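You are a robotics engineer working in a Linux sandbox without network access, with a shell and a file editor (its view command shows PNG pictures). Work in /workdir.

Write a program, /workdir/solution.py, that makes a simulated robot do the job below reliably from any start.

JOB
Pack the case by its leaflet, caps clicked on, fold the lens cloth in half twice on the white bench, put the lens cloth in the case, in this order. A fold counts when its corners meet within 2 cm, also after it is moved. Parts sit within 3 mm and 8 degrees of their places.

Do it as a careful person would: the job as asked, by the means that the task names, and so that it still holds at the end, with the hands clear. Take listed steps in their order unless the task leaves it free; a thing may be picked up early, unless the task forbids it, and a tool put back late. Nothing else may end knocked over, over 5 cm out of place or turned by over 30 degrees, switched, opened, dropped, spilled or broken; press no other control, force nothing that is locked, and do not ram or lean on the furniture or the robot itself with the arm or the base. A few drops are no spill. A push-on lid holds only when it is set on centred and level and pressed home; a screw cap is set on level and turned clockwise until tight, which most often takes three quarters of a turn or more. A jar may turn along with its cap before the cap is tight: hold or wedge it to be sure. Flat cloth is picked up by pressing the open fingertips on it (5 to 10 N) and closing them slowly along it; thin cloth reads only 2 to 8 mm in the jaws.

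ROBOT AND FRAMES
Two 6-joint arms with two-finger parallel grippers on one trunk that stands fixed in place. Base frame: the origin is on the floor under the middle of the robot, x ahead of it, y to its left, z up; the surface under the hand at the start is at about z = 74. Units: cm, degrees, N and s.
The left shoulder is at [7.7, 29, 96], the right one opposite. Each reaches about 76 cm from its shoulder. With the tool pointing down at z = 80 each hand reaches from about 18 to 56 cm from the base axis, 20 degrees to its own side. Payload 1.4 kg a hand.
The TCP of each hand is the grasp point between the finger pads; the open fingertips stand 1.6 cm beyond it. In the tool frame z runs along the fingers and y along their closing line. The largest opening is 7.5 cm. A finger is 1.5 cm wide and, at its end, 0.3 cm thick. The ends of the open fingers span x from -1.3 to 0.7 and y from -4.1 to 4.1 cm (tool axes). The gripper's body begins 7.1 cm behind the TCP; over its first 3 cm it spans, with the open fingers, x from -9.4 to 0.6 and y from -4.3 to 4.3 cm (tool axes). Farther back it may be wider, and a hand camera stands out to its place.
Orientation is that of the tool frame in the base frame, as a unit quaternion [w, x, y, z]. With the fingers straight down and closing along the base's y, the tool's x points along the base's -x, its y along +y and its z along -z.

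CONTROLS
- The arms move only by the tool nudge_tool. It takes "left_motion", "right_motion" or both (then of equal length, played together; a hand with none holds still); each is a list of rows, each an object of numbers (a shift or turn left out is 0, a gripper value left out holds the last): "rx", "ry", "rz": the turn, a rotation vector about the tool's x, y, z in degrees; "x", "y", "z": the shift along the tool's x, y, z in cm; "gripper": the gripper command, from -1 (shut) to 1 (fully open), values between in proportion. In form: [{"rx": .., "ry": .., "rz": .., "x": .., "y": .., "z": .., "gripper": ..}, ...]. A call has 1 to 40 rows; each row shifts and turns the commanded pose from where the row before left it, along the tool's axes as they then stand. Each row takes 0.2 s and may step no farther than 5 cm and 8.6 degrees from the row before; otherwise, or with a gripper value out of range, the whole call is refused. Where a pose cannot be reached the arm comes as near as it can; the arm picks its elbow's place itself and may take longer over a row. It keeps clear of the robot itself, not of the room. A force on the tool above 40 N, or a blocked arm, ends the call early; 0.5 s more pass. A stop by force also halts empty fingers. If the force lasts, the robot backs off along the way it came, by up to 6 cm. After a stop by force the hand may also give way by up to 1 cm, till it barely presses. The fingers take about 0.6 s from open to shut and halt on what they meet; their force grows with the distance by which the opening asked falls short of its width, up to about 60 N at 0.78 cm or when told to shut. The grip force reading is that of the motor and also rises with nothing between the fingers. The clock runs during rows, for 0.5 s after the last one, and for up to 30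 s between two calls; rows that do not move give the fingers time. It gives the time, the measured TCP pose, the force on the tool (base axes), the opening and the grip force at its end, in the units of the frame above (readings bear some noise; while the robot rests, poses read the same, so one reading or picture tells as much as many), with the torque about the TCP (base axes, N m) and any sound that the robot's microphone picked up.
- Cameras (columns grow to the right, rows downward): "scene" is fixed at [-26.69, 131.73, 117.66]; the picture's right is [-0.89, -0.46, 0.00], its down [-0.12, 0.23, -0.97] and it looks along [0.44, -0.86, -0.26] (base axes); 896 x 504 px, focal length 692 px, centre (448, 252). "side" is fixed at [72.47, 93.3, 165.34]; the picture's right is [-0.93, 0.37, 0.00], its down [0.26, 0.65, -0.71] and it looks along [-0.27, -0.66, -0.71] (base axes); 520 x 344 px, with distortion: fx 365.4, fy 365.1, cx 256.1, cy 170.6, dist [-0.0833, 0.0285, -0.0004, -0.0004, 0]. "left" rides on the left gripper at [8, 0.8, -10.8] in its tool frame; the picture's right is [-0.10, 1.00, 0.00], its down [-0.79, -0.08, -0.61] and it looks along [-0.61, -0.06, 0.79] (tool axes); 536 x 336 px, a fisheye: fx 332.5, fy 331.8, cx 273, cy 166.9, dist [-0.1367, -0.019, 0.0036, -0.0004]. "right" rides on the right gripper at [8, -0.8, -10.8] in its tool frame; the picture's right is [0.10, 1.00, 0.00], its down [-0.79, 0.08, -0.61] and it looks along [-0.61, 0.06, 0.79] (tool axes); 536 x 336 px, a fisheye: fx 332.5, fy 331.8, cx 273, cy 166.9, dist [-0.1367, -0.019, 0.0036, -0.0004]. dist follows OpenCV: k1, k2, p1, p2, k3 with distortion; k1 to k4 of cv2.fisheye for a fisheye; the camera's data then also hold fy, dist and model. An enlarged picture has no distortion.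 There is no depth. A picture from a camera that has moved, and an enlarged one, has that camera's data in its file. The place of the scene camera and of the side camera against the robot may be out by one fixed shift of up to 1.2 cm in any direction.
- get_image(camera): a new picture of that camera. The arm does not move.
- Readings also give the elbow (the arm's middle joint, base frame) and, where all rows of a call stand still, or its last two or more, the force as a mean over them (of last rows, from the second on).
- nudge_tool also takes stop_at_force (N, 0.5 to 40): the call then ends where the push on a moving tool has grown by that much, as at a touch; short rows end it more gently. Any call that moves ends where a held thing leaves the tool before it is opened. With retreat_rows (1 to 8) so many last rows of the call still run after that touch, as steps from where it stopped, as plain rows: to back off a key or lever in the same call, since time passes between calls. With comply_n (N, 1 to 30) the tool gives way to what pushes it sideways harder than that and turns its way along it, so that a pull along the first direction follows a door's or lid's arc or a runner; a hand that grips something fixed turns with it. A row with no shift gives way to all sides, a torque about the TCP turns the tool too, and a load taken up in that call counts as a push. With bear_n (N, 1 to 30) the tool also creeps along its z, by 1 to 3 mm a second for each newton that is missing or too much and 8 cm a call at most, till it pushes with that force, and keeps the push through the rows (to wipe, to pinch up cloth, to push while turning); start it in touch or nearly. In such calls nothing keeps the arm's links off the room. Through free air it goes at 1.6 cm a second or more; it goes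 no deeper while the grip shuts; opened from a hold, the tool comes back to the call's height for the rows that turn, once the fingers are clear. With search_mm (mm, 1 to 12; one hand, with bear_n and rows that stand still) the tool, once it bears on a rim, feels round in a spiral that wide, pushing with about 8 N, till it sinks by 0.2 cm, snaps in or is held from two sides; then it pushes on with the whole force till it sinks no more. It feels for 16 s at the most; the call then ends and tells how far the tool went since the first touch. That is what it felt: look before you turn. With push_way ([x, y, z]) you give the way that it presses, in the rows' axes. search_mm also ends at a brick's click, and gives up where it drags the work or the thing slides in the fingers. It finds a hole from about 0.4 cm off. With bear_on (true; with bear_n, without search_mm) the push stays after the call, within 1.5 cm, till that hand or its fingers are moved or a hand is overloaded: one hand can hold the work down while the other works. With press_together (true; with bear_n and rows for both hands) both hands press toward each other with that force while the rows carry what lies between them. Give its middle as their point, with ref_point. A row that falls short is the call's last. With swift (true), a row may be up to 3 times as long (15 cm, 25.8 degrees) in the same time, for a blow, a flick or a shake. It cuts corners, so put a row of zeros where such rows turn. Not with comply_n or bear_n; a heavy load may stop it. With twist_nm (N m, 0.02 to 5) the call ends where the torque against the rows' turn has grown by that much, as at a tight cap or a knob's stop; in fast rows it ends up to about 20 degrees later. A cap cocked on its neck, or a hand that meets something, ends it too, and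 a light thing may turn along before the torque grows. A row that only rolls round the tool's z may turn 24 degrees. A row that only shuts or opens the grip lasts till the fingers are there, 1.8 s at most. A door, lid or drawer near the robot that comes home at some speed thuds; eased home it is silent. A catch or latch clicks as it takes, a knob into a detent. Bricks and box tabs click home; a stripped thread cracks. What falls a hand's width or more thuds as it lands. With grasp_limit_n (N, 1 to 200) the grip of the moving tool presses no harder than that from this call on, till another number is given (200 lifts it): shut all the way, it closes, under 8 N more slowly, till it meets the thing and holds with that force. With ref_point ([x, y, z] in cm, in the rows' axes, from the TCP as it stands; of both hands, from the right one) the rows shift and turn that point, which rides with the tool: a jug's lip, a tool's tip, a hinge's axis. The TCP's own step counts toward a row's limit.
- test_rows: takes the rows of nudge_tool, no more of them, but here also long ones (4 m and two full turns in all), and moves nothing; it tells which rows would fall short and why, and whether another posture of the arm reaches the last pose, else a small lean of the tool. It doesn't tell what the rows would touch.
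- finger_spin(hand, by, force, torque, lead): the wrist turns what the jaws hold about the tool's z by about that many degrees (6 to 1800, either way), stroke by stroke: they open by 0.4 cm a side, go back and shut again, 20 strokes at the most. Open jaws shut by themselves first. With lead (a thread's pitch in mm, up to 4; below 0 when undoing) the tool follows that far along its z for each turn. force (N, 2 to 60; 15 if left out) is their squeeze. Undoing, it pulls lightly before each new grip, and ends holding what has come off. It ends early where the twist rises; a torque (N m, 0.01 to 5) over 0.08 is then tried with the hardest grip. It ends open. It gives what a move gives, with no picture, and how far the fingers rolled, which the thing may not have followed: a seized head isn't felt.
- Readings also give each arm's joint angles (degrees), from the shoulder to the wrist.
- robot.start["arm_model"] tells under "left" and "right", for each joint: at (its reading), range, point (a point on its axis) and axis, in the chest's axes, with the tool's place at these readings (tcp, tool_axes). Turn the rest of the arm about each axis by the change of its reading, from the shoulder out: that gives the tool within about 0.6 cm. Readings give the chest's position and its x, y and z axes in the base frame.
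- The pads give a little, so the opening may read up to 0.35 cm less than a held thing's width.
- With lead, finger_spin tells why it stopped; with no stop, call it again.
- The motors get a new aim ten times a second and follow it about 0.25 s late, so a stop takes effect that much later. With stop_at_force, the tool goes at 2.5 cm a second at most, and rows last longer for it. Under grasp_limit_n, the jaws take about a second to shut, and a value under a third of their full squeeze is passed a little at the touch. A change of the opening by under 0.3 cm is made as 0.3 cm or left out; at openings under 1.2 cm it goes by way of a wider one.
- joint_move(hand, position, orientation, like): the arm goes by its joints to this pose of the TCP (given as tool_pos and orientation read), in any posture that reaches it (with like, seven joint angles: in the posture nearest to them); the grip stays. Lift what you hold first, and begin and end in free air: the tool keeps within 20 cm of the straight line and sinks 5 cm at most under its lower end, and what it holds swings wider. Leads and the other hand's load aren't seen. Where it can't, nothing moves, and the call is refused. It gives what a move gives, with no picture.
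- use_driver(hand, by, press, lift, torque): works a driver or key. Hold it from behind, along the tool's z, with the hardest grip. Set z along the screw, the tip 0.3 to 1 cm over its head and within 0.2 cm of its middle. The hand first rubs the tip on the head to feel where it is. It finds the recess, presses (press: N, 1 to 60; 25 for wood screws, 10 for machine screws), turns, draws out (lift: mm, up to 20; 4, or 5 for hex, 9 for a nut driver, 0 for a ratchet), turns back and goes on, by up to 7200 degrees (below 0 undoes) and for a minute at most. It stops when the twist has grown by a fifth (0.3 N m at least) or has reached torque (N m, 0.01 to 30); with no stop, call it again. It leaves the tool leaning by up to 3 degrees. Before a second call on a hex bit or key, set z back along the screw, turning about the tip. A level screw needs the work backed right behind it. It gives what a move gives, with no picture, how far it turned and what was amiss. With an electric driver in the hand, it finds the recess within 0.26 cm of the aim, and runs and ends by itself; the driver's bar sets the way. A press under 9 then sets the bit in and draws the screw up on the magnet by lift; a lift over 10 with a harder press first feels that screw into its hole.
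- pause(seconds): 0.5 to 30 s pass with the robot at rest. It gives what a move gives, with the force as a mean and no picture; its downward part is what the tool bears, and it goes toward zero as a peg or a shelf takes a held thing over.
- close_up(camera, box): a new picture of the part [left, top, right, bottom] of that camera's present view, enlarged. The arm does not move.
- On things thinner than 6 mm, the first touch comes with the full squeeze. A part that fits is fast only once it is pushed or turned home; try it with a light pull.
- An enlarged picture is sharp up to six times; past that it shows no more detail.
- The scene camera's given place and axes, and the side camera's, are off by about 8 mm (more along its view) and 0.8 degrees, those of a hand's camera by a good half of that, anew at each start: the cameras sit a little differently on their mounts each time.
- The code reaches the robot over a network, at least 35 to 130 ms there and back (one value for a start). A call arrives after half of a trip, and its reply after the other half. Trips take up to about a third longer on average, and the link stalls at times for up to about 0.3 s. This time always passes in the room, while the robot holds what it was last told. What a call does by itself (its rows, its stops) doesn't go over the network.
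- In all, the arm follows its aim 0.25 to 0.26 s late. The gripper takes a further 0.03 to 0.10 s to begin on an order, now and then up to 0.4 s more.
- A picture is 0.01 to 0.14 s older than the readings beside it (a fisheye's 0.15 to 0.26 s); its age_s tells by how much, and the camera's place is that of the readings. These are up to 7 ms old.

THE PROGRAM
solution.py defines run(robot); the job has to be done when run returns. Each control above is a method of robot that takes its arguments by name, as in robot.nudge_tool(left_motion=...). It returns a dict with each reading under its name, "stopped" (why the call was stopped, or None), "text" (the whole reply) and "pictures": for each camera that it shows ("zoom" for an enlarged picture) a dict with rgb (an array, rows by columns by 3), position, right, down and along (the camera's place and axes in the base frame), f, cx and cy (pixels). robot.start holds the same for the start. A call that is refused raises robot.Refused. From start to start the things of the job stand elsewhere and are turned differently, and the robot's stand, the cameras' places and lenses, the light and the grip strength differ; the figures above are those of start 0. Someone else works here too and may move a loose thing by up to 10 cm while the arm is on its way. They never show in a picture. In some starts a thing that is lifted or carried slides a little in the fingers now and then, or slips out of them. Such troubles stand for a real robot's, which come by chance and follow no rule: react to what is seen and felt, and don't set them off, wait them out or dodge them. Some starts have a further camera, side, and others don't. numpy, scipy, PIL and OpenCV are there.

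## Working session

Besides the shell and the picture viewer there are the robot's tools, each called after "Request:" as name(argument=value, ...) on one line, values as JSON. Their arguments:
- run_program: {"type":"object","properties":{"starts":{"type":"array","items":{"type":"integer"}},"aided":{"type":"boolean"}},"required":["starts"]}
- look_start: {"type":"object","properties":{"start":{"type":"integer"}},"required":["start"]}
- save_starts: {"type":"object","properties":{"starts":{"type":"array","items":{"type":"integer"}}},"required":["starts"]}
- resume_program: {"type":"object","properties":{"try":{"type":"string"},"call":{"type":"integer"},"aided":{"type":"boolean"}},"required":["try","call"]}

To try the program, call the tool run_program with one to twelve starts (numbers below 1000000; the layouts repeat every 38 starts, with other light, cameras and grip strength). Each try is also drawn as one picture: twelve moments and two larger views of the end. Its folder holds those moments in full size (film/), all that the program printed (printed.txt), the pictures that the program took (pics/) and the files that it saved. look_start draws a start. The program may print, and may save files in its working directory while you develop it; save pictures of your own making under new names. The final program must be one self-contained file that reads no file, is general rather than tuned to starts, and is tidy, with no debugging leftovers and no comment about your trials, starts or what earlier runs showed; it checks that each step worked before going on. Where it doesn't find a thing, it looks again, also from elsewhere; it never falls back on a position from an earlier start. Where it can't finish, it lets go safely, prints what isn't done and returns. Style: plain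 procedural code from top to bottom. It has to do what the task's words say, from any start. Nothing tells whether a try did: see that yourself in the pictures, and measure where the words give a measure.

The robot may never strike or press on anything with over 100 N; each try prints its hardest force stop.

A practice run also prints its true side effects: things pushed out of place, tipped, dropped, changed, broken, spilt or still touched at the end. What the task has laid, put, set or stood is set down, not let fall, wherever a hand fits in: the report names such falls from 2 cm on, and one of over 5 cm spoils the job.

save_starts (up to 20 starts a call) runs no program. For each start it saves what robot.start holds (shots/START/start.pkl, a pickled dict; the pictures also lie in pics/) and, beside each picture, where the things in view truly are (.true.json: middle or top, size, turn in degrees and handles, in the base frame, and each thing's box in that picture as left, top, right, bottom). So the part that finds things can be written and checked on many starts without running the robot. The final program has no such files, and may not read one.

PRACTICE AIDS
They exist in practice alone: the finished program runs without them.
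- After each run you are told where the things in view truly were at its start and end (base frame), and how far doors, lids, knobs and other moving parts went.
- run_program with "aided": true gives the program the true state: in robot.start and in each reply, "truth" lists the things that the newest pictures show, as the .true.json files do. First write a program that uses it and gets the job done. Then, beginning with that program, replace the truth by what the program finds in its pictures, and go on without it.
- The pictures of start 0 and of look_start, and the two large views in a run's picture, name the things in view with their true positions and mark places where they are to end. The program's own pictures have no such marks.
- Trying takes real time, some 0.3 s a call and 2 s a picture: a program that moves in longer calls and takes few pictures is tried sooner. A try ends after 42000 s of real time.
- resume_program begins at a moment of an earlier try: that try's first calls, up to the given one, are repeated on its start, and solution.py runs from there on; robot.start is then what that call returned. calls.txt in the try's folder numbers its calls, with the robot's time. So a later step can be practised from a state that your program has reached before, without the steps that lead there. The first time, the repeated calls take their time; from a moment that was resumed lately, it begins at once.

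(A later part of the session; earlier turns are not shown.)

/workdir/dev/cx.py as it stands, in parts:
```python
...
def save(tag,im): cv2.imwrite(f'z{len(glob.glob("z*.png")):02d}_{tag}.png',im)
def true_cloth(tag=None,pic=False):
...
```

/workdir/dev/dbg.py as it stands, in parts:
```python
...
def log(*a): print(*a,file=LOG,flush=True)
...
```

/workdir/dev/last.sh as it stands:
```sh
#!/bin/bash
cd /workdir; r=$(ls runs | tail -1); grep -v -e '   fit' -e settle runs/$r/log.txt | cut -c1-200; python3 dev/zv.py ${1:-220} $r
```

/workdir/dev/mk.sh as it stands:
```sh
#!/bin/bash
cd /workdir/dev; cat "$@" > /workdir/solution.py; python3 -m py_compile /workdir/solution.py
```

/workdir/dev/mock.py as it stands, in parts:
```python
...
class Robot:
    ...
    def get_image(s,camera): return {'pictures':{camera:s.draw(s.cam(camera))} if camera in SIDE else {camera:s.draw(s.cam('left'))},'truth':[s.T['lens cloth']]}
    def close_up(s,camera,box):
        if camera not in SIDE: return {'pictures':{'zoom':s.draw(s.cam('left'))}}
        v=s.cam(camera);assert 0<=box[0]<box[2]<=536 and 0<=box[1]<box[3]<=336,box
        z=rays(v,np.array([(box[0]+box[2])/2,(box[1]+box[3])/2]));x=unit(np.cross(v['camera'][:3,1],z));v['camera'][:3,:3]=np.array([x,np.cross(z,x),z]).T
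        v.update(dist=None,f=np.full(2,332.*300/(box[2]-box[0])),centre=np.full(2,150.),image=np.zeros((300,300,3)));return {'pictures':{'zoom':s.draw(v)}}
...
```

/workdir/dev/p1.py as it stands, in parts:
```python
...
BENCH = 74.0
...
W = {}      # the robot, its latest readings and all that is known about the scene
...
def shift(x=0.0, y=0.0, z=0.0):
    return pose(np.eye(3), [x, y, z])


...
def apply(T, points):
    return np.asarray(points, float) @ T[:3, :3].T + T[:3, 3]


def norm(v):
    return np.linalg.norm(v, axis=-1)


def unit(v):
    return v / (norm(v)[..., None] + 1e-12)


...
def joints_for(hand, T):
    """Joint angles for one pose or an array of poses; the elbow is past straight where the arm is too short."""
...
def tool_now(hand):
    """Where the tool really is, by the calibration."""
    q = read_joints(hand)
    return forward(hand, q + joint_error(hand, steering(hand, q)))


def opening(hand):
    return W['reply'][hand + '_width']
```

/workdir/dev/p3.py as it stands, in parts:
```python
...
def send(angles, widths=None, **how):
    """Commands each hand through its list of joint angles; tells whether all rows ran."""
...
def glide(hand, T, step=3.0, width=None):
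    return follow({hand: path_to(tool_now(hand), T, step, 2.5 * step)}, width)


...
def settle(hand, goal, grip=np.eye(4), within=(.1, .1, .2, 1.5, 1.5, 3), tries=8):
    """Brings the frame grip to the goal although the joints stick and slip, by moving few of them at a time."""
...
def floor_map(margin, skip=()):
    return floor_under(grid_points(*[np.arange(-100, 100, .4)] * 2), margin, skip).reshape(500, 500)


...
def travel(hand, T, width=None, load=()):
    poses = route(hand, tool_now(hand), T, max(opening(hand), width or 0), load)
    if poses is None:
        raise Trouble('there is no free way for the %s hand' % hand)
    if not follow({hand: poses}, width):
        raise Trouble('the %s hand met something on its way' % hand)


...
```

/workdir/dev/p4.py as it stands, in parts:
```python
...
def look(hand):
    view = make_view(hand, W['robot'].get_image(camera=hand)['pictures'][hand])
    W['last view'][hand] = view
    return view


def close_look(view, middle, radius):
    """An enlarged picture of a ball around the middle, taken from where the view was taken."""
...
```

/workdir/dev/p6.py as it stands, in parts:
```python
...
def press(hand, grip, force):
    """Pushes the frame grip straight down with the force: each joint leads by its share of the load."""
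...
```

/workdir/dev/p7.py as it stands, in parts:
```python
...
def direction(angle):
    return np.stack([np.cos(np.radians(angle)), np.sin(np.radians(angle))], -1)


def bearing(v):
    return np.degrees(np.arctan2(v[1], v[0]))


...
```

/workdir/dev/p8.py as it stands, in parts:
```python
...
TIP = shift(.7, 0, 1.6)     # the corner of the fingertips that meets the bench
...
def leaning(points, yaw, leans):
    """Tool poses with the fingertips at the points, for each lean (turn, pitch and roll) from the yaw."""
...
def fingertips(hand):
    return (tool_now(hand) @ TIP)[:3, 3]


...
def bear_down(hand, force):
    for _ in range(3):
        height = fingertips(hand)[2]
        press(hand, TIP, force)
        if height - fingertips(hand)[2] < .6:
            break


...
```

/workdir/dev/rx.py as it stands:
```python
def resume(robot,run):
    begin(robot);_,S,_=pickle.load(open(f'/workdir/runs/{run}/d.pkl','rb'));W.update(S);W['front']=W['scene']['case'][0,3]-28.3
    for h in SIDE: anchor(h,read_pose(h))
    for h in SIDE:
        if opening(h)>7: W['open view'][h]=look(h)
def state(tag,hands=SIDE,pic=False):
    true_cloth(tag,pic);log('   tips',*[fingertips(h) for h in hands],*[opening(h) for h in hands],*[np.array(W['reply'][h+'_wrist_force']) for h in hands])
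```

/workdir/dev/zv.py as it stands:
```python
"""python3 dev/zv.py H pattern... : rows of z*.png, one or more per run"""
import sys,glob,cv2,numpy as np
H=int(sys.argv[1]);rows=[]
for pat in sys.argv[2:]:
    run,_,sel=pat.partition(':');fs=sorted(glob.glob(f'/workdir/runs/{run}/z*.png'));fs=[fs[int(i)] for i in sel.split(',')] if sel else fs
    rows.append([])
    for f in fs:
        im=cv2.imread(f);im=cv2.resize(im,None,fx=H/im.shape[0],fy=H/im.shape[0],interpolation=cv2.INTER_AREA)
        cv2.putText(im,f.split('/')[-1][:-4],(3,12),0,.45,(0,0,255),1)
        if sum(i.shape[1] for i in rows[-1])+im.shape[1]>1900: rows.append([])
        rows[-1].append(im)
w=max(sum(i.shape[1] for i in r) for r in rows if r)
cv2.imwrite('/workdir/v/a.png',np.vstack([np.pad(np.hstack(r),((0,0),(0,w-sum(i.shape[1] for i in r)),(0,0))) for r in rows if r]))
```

```bash
cd /workdir; dev/last.sh 370
```

```text
strip    u [ 14.2 -14.  -14.3  14. ] v [ 0.5  0.  -0.  -0.5] z [0.2 0.1 0.1 0.1] max 28.5 w 7.48
6        u [ 14.2 -14.  -14.3  14. ] v [ 0.5  0.  -0.  -0.5] z [0.2 0.1 0.1 0.1] max 28.5 w 5.96
4.8      u [ 13.7 -13.3 -14.   13.6] v [ 0.5  0.2  0.  -0.5] z [0.2 0.1 0.1 0.1] max 27.7 w 4.92
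3.4      u [ 12.9 -12.4 -13.5  12.7] v [ 0.6  0.5  0.  -0.4] z [0.2 0.1 0.1 0.1] max 26.4 w 3.28
2        u [ 12.1 -11.6 -12.8  12. ] v [ 0.6  0.7  0.1 -0.4] z [0.2 0.1 0.1 0.1] max 24.9 w 1.92
   ! 19 stopped in row 3 (left hand): the held thing left the tool; the commanded pose is now the measured one stopped in row 3 (left hand): the held thing left the tool; the commanded pose is now the
1.3      u [ 11.4 -11.5 -12.8  12.1] v [ 1.2  0.7  0.1 -0.4] z [0.2 0.1 0.1 0.1] max 24.8 w 1.2
0        u [ 11.5 -11.1 -12.6  12.3] v [ 1.4  0.7  0.  -0.3] z [0.1 0.1 0.1 0.1] max 24.8 w 0.32
up       u [ 10.6 -10.8 -12.3  12. ] v [ 2.2  0.6 -0.  -0.2] z [0.1 0.1 0.1 0.1] max 24.2 w 0.32
up       u [ 8.3 -8.5 -9.9  9.7] v [ 2.9  0.4 -0.3  0.7] z [0.1 0.1 0.1 0.1] max 19.7 w 0.32
up       u [ 4.3 -0.8 -0.5 -0.1] v [-0.   0.3 -0.3  1. ] z [4.6 5.  3.  2.9] max 5.1 w 0.32
```

View /workdir/v/a.png

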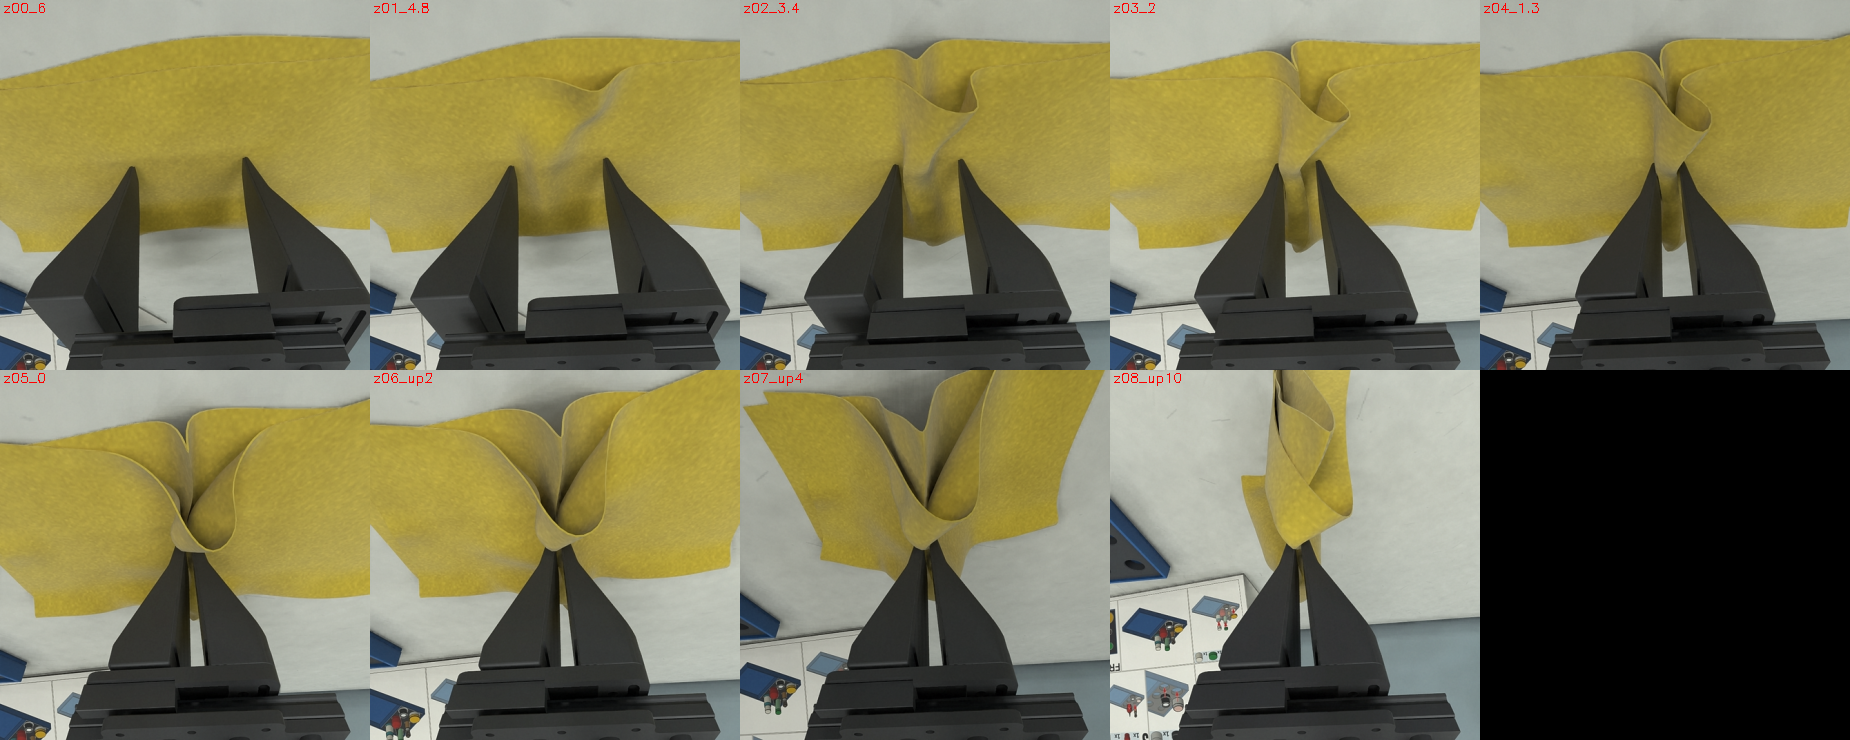

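```bash
cd /workdir; cat > dev/y0.py <<'E'
def note(tag): pass
FR={};H=['left']
def uv(tag,pic=False):
    r=true_cloth();c=r[:,:2]-FR['o'];d=norm(r[:,None]-r[None])
    if pic: scenepic(tag,(r.mean(0)+fingertips(H[0]))/2)
    t=fingertips(H[0]);log(f'{tag:8s} u',(c@FR['u']).round(1),'v',(c@FR['v']).round(1),'z',(r[:,2]-74).round(1),'max',d.max().round(1),'w',opening(H[0]),'tip',np.r_[(t[:2]-FR['o'])@np.c_[FR['u'],FR['v']],t[2]-74].round(1));return r
def scenepic(tag,at,cam=None,half=(110,95)):
    cam=cam or ('side' if 'side' in W['robot'].start.get('pictures',{}) and 0 else 'scene')
    p=W['robot'].get_image(camera=cam)['pictures'][cam];e=at-p['position'];u=p['cx']+p['f']*(e@p['right'])/(e@p['along']);v=p['cy']+p['f']*(e@p['down'])/(e@p['along']);h,w=p['rgb'].shape[:2];a,b=half;u=int(np.clip(u,a,w-a));v=int(np.clip(v,b,h-b))
    save(tag,W['robot'].close_up(camera=cam,box=[u-a,v-b,u+a,v+b])['pictures']['zoom']['rgb'][...,::-1])
def zoom(tag,r=7,back=2,hand=None):
    hand=hand or H[0];v=look(hand);z=close_look(v,apply(tool_now(hand),[back,0,1.0]),r);save(tag,(z['image']*z['white']).clip(0,255).astype(np.uint8)[...,::-1])
def touch(hand,down,force):
    glide(hand,shift(z=1.2)@down,1.5);settle(hand,shift(z=1.2)@down,within=(.2,.2,.4,.7,.7,3));glide(hand,shift(z=-.2)@down,.4);bear_down(hand,force);W['squeeze'][hand]=200
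def sweep(hand,C,widths,offsets):
    return send({hand:[joints_for(hand,shift(*o)@C) for o in offsets]},widths)
E
cat > dev/x14.py <<'E'
def edge_pinch(h,down,u,width,force,lead,show):
    touch(h,down,force);C=W['command'][h]
    if show: zoom('touch');uv('touch')
    for a,b in ((width,4),(4,2.5),(2.5,1.3)):
        ws=np.arange(a,b-.01,-.3);sweep(h,C,ws,[u*((width-w)/2+lead) for w in ws])
        if show: zoom(str(b));uv(str(b))
    sweep(h,C,[0,0],[u*((width-.6)/2+lead)]*2);press(h,TIP,0);zoom('shut');uv('shut')
def edge_unpinch(h,u,width,force,lead):
    bear_down(h,force);C=W['command'][h];ws=np.r_[np.arange(1.3,width,.3),width];sweep(h,C,ws,[-u*(w/2+lead) for w in ws]);press(h,TIP,0);uv('open');glide(h,shift(z=5)@tool_now(h),1);zoom('rel',9);uv('rel')
def run(robot):
    resume(robot,'033_start4');h='left';W['floor']=floor_map(1.5);W['active']=h
    try:
        c=true_cloth()[:,:2];u=unit(c[0]+c[3]-c[1]-c[2]);yaw=bearing(u)-90;f=direction(yaw);FR.update(u=u,v=-f,o=c[1:3].mean(0));uv('strip');o=FR['o']
        at=lambda s,z,t=5.0,pitch=10: leaning(np.r_[o+s*u+t*f,BENCH+z],yaw,(0,pitch,0))[0]
        travel(h,at(1.8,5),6);edge_pinch(h,at(1.8,0),u,6,6,.7,True)
        B=(fingertips(h)[:2]-o)@u
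        glide(h,at(8,12),1.5);glide(h,at(5,24.5),1.5);uv('up',True)
        for s,z in ((9,22.5),(19,18),(24,10)): glide(h,at(s,z),1.2)
        uv('turn',True);glide(h,at(19,8),1.2);r=uv('back',True);zoom('back',14)
        m=r[[0,3],:2].mean(0)-o;s,t=m@u+4.8,m@f+5.0
        glide(h,at(s+1.5,4,t),1);r=uv('near');m=r[[0,3],:2].mean(0)-o;s,t=m@u+4.8,m@f+5.0
        glide(h,at(s,1.2,t),.6);settle(h,at(s,1.2,t),within=(.2,.2,.4,1,1,3));uv('laid');zoom('laid',9);glide(h,at(s,0,t),.4)
        edge_unpinch(h,u,6,4,.5);scenepic('rel',fingertips(h)+[0,5,-3],half=(80,60))
    except Exception: log(traceback.format_exc());print('FAILED',traceback.format_exc()[-100:])
E
cd dev; ./mk.sh p1.py p2.py p3.py p4.py p5.py p6.py p7.py p8.py dbg.py cx.py rx.py y0.py x14.py
```

```text
(no output)
```

Request:
resume_program(try="033_start4", call=71, aided=true)

```text
start 4: the program ran to its end; ended at 216 s after 64 calls; force stops 0; side effects: none; picture: runs/035_start4/film.png
truly, at the start (base frame, cm): polish tin middle [31.2, -34.3, 75.6], turned -82.0 degrees; eye loupe middle [37.9, -22.4, 75.8], turned -93.0 degrees; lens brush middle [37.7, -28.2, 77.8], turned 51.0 degrees; dust blower middle [34.0, -43.2, 78.6], turned 106.0 degrees; swab tube middle [38.0, -8.8, 77.5], turned -84.0 degrees; lens cleaner middle [29.7, -26.4, 78.1], turned -116.0 degrees; cleaner cap middle [36.3, -3.0, 75.3], turned 171.0 degrees; swab cap middle [28.4, -4.0, 74.7], turned -64.0 degrees; polish cap middle [29.4, -19.3, 74.6], turned -78.0 degrees; lens cloth middle [47.6, 25.7, 74.0], its own corners [[33.2, 40.5, 74.1], [32.8, 12.4, 74.1], [61.1, 11.4, 74.1], [61.6, 39.5, 74.1]], 100% lying open; white bench top [59.0, -1.5, 74.0], turned -90.0 degrees; case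 top [53.0, -25.9, 74.5], turned -90.0 degrees; blue case middle [53.0, -19.5, 75.2], turned -90.0 degrees
truly, at the end (base frame, cm): polish tin middle [31.2, -34.3, 75.6], turned -82.0 degrees; eye loupe middle [37.9, -22.4, 75.8], turned -93.0 degrees; lens brush middle [37.7, -28.2, 77.8], turned 51.0 degrees; dust blower middle [34.0, -43.2, 78.6], turned 106.0 degrees; swab tube middle [38.0, -8.8, 77.5], turned -84.0 degrees; lens cleaner middle [29.7, -26.4, 78.1], turned -116.0 degrees; cleaner cap middle [36.3, -3.0, 75.3], turned 171.0 degrees; swab cap middle [28.4, -4.0, 74.7], turned -64.0 degrees; polish cap middle [29.4, -19.3, 74.6], turned -78.0 degrees; lens cloth middle [43.6, 21.6, 74.8], its own corners [[31.8, 15.7, 74.1], [41.3, 13.4, 74.1], [39.9, 17.0, 74.1], [48.8, 13.7, 75.4]], 31% lying open; white bench top [59.0, -1.5, 74.0], turned -90.0 degrees; case top [53.0, -25.9, 74.5], turned -90.0 degrees; blue case middle [53.0, -19.5, 75.2], turned -90.0 degrees; leaflet middle [78.7, -11.6, 87.3], turned -82.0 degrees
```

```bash
cd /workdir; dev/last.sh 300
```

```text
strip    u [28.3  0.1 -0.1 28.1] v [ 0.5  0.  -0.  -0.5] z [0.2 0.1 0.1 0.1] max 28.5 w 7.48 tip [19.7 -9.1 16.6]
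touch    u [28.3  0.1 -0.1 28.1] v [ 0.5  0.  -0.  -0.5] z [0.2 0.1 0.1 0.1] max 28.5 w 5.96 tip [ 1.8 -4.8 -0.2]
4        u [28.2  0.1 -0.1 28. ] v [ 0.5 -0.2 -0.5 -0.5] z [0.2 0.1 0.1 0.1] max 28.4 w 4.28 tip [ 2.8 -4.9 -0.2]
2.5      u [28.  -0.  -0.1 27.8] v [ 0.6 -1.  -1.4 -0.4] z [0.2 0.6 0.6 0.1] max 28.2 w 2.32 tip [ 3.5 -4.9 -0.2]
1.3      u [27.7  0.4  1.7 27.5] v [ 0.7 -1.3 -2.  -0.3] z [0.2 2.  2.  0.1] max 27.5 w 1.12 tip [ 4.  -4.9 -0.2]
shut     u [27.4  0.6  2.3 27.3] v [ 0.8 -2.5 -2.1 -0.2] z [0.2 2.1 2.5 0.1] max 27.1 w 0.24 tip [ 4.1 -5.   0. ]
up       u [2.9 1.4 3.6 1.9] v [ 2.9 -2.6 -0.9 -2.5] z [ 1.5 26.  25.7  0.1] max 25.9 w 0.24 tip [ 5.  -5.  24.2]
turn     u [ 9.4 20.4 22.7  6.6] v [ 3.2 -3.2 -1.3 -9.1] z [ 0.1 11.9 11.4  1.8] max 20.3 w 0.24 tip [24. -5. 10.]
back     u [ 9.4 15.8 18.8  6.8] v [ 3.2 -2.7 -1.  -9.4] z [0.1 9.8 9.2 1.8] max 16.4 w 0.24 tip [19.1 -4.9  8. ]
near     u [ 9.4 10.9 13.7  6.8] v [ 3.2 -5.9 -4.  -9.8] z [0.1 5.5 5.2 1.8] max 13.4 w 0.24 tip [14.4 -7.8  3.8]
laid     u [ 9.4  9.4 11.8  7.3] v [  3.2  -6.7  -4.6 -11.1] z [0.1 2.8 2.4 2.5] max 14.6 w 0.24 tip [12.9 -8.2  1.2]
open     u [ 9.2  7.2 10.7  7.8] v [  3.2  -6.4  -5.  -13.9] z [0.1 0.1 0.1 1.3] max 17.1 w 6.12 tip [10.3 -8.1  0. ]
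rel      u [ 9.2  7.2 10.7  7.7] v [  3.2  -6.4  -4.9 -13.9] z [0.1 0.1 0.1 1.4] max 17.2 w 6.12 tip [10.4 -8.   4.8]
```

View /workdir/v/a.png

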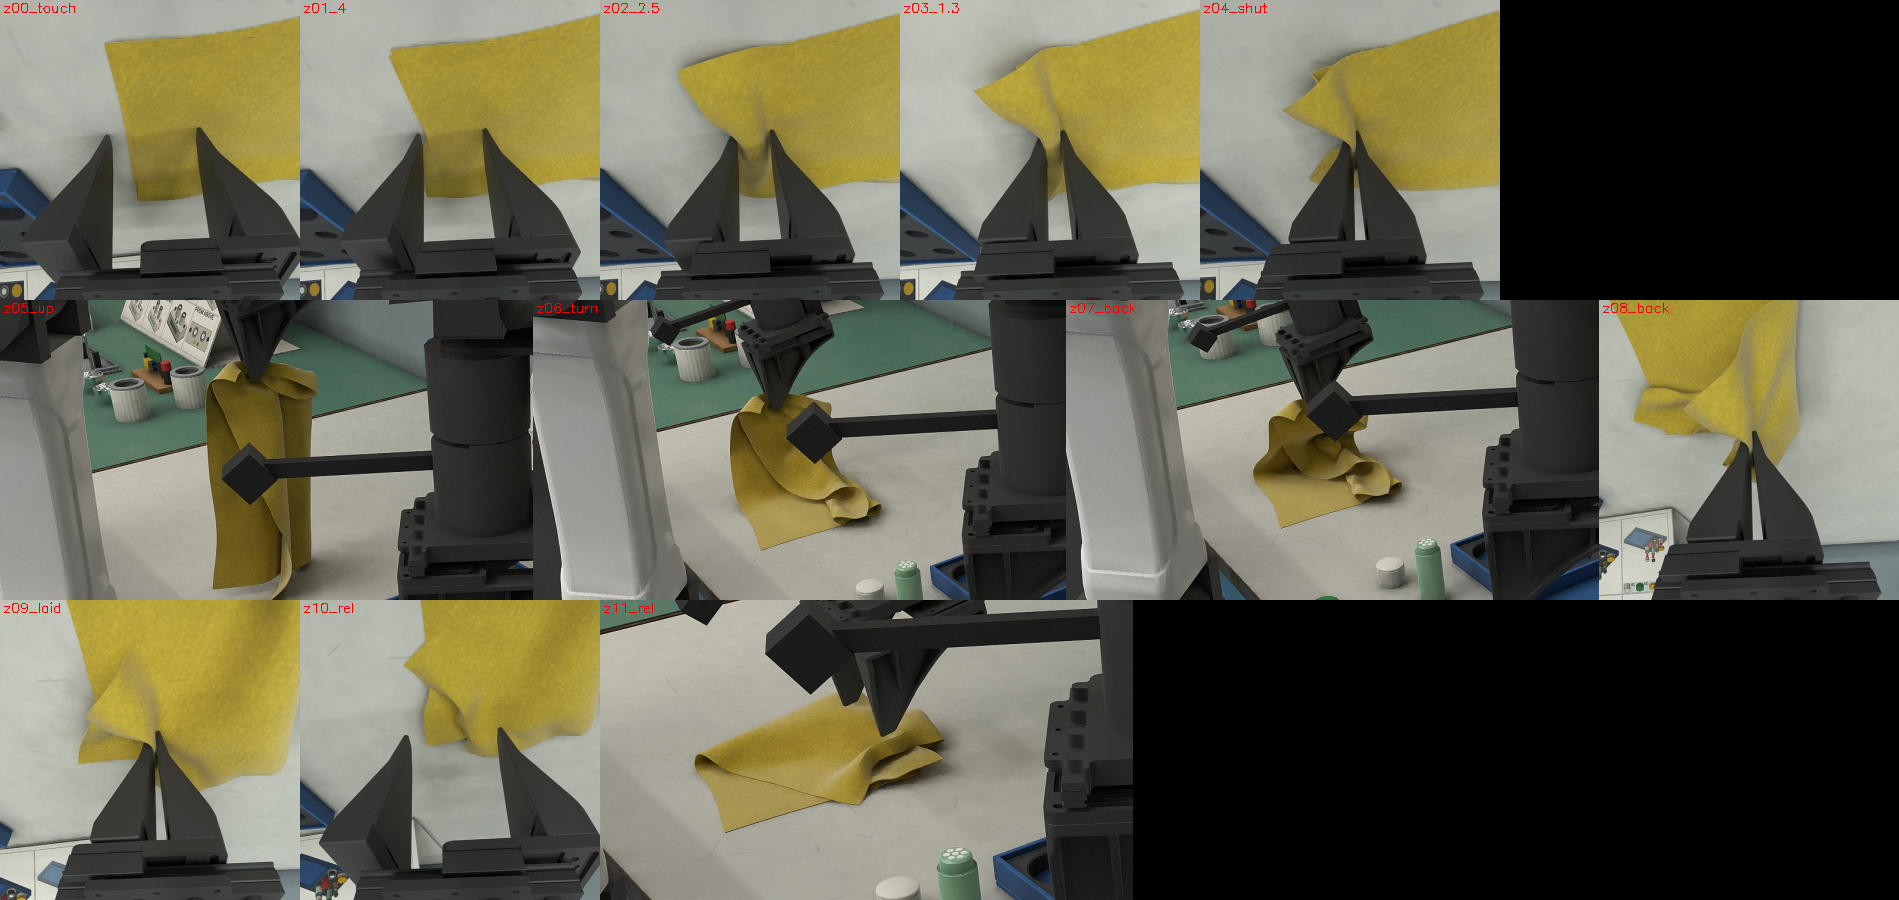

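```bash
cd /workdir; python3 - <<'E'
import cv2,numpy as np
ims=[cv2.imread(f) for f in ('runs/034_start4/z02_3.4.png','runs/034_start4/z03_2.png','runs/035_start4/z02_2.5.png')];print([i.shape for i in ims])
out=[]
for im in ims:
    h,w=im.shape[:2];c=im[int(.03*h):int(.55*h),int(.2*w):int(.75*w)];c=cv2.resize(c,(620,586),interpolation=cv2.INTER_CUBIC)
    g=c.astype(np.float32);out.append(np.clip((g-g.mean((0,1)))*1.8+g.mean((0,1)),0,255).astype(np.uint8))
cv2.imwrite('v/b.png',np.hstack(out))
E
```

```text
[(536, 536, 3), (536, 536, 3), (536, 536, 3)]
```

View /workdir/v/b.png

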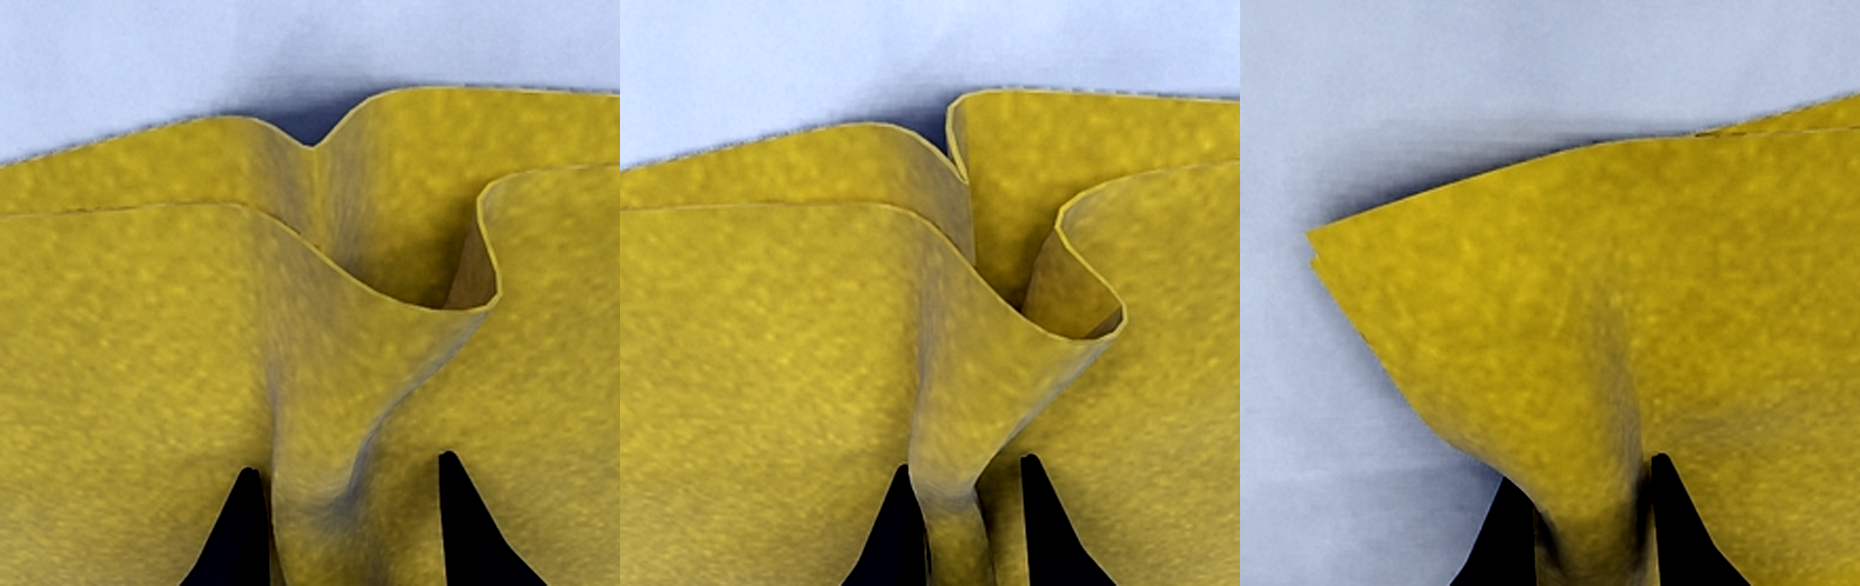

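```bash
cd /workdir; ls; ls dev runs | head -120; cat mk.sh; wc -l dev/*.py
```

```text
__pycache__
dev
pics
runs
shots
solution.py
start0
summ.txt
v
dev:
c0.py
cal.pkl
cx.py
dbg.py
e1.py
e2.py
e3.py
e4.py
e5.py
ed.py
g1.py
g2.py
k1.py
last.sh
lay.py
lib0.py
mk.sh
mock.py
mont.py
off.py
p1.py
p2.py
p3.py
p4.py
p5.py
p6.py
p7.py
p8.py
p8_old.py
r1.py
r2.py
rx.py
sight.pkl
sight2.pkl
summ.py
sv.py
t1.py
t10.py
t11.py
t12.py
t13.py
t14.py
t15.py
t16.py
t17.py
t18.py
t19.py
t2.py
t20.py
t21.py
t22.py
t23.py
t24.py
t25.py
t26.py
t27.py
t28.py
t29.py
t3.py
t30.py
t31.py
t32.py
t33.py
t34.py
t35.py
t36.py
t4.py
t40.py
t41.py
t42.py
t5.py
t6.py
t7.py
t8.py
t9.py
vis0.py
x1.py
x10.py
x11.py
x12.py
x13.py
x14.py
x2.py
x3.py
x4.py
x5.py
x6.py
x7.py
x8.py
x9.py
y0.py
zv.py

runs:
003_start4
004_start4
005_start12
006_start4
007_start4
008_start2
008_start21
008_start3
008_start4
009_start35
009_start4
010_start3
010_start4
011_start1
011_start18
011_start28
011_start30
011_start31
011_start6
012_start28
013_start6
014_start1
014_start18
014_start30
014_start31
    13 dev/c0.py
    20 dev/cx.py
    39 dev/dbg.py
    45 dev/e1.py
    13 dev/e2.py
    22 dev/e3.py
    20 dev/e4.py
    12 dev/e5.py
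    10 dev/ed.py
    12 dev/g1.py
    19 dev/g2.py
    23 dev/k1.py
    28 dev/lay.py
    79 dev/lib0.py
    79 dev/mock.py
    15 dev/mont.py
    24 dev/off.py
   189 dev/p1.py
   244 dev/p2.py
   256 dev/p3.py
   260 dev/p4.py
    70 dev/p5.py
   185 dev/p6.py
    95 dev/p7.py
   313 dev/p8.py
   180 dev/p8_old.py
    39 dev/r1.py
    19 dev/r2.py
     7 dev/rx.py
    13 dev/summ.py
    19 dev/sv.py
    13 dev/t1.py
    12 dev/t10.py
    21 dev/t11.py
    11 dev/t12.py
    20 dev/t13.py
    17 dev/t14.py
    27 dev/t15.py
    12 dev/t16.py
    33 dev/t17.py
    23 dev/t18.py
     8 dev/t19.py
    18 dev/t2.py
    13 dev/t20.py
    23 dev/t21.py
    17 dev/t22.py
    20 dev/t23.py
    15 dev/t24.py
    17 dev/t25.py
     7 dev/t26.py
    49 dev/t27.py
     9 dev/t28.py
    23 dev/t29.py
    13 dev/t3.py
    15 dev/t30.py
    18 dev/t31.py
     7 dev/t32.py
    11 dev/t33.py
    17 dev/t34.py
    17 dev/t35.py
    19 dev/t36.py
    15 dev/t4.py
    25 dev/t40.py
    17 dev/t41.py
    22 dev/t42.py
    24 dev/t5.py
    19 dev/t6.py
     6 dev/t7.py
    20 dev/t8.py
    10 dev/t9.py
   107 dev/vis0.py
    11 dev/x1.py
    39 dev/x10.py
    28 dev/x11.py
    75 dev/x12.py
    20 dev/x13.py
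    24 dev/x14.py
    26 dev/x2.py
    11 dev/x3.py
    12 dev/x4.py
    19 dev/x5.py
    15 dev/x6.py
    31 dev/x7.py
    38 dev/x8.py
    20 dev/x9.py
    16 dev/y0.py
    13 dev/zv.py
  3550 totalcat: mk.sh: No such file or directory
```

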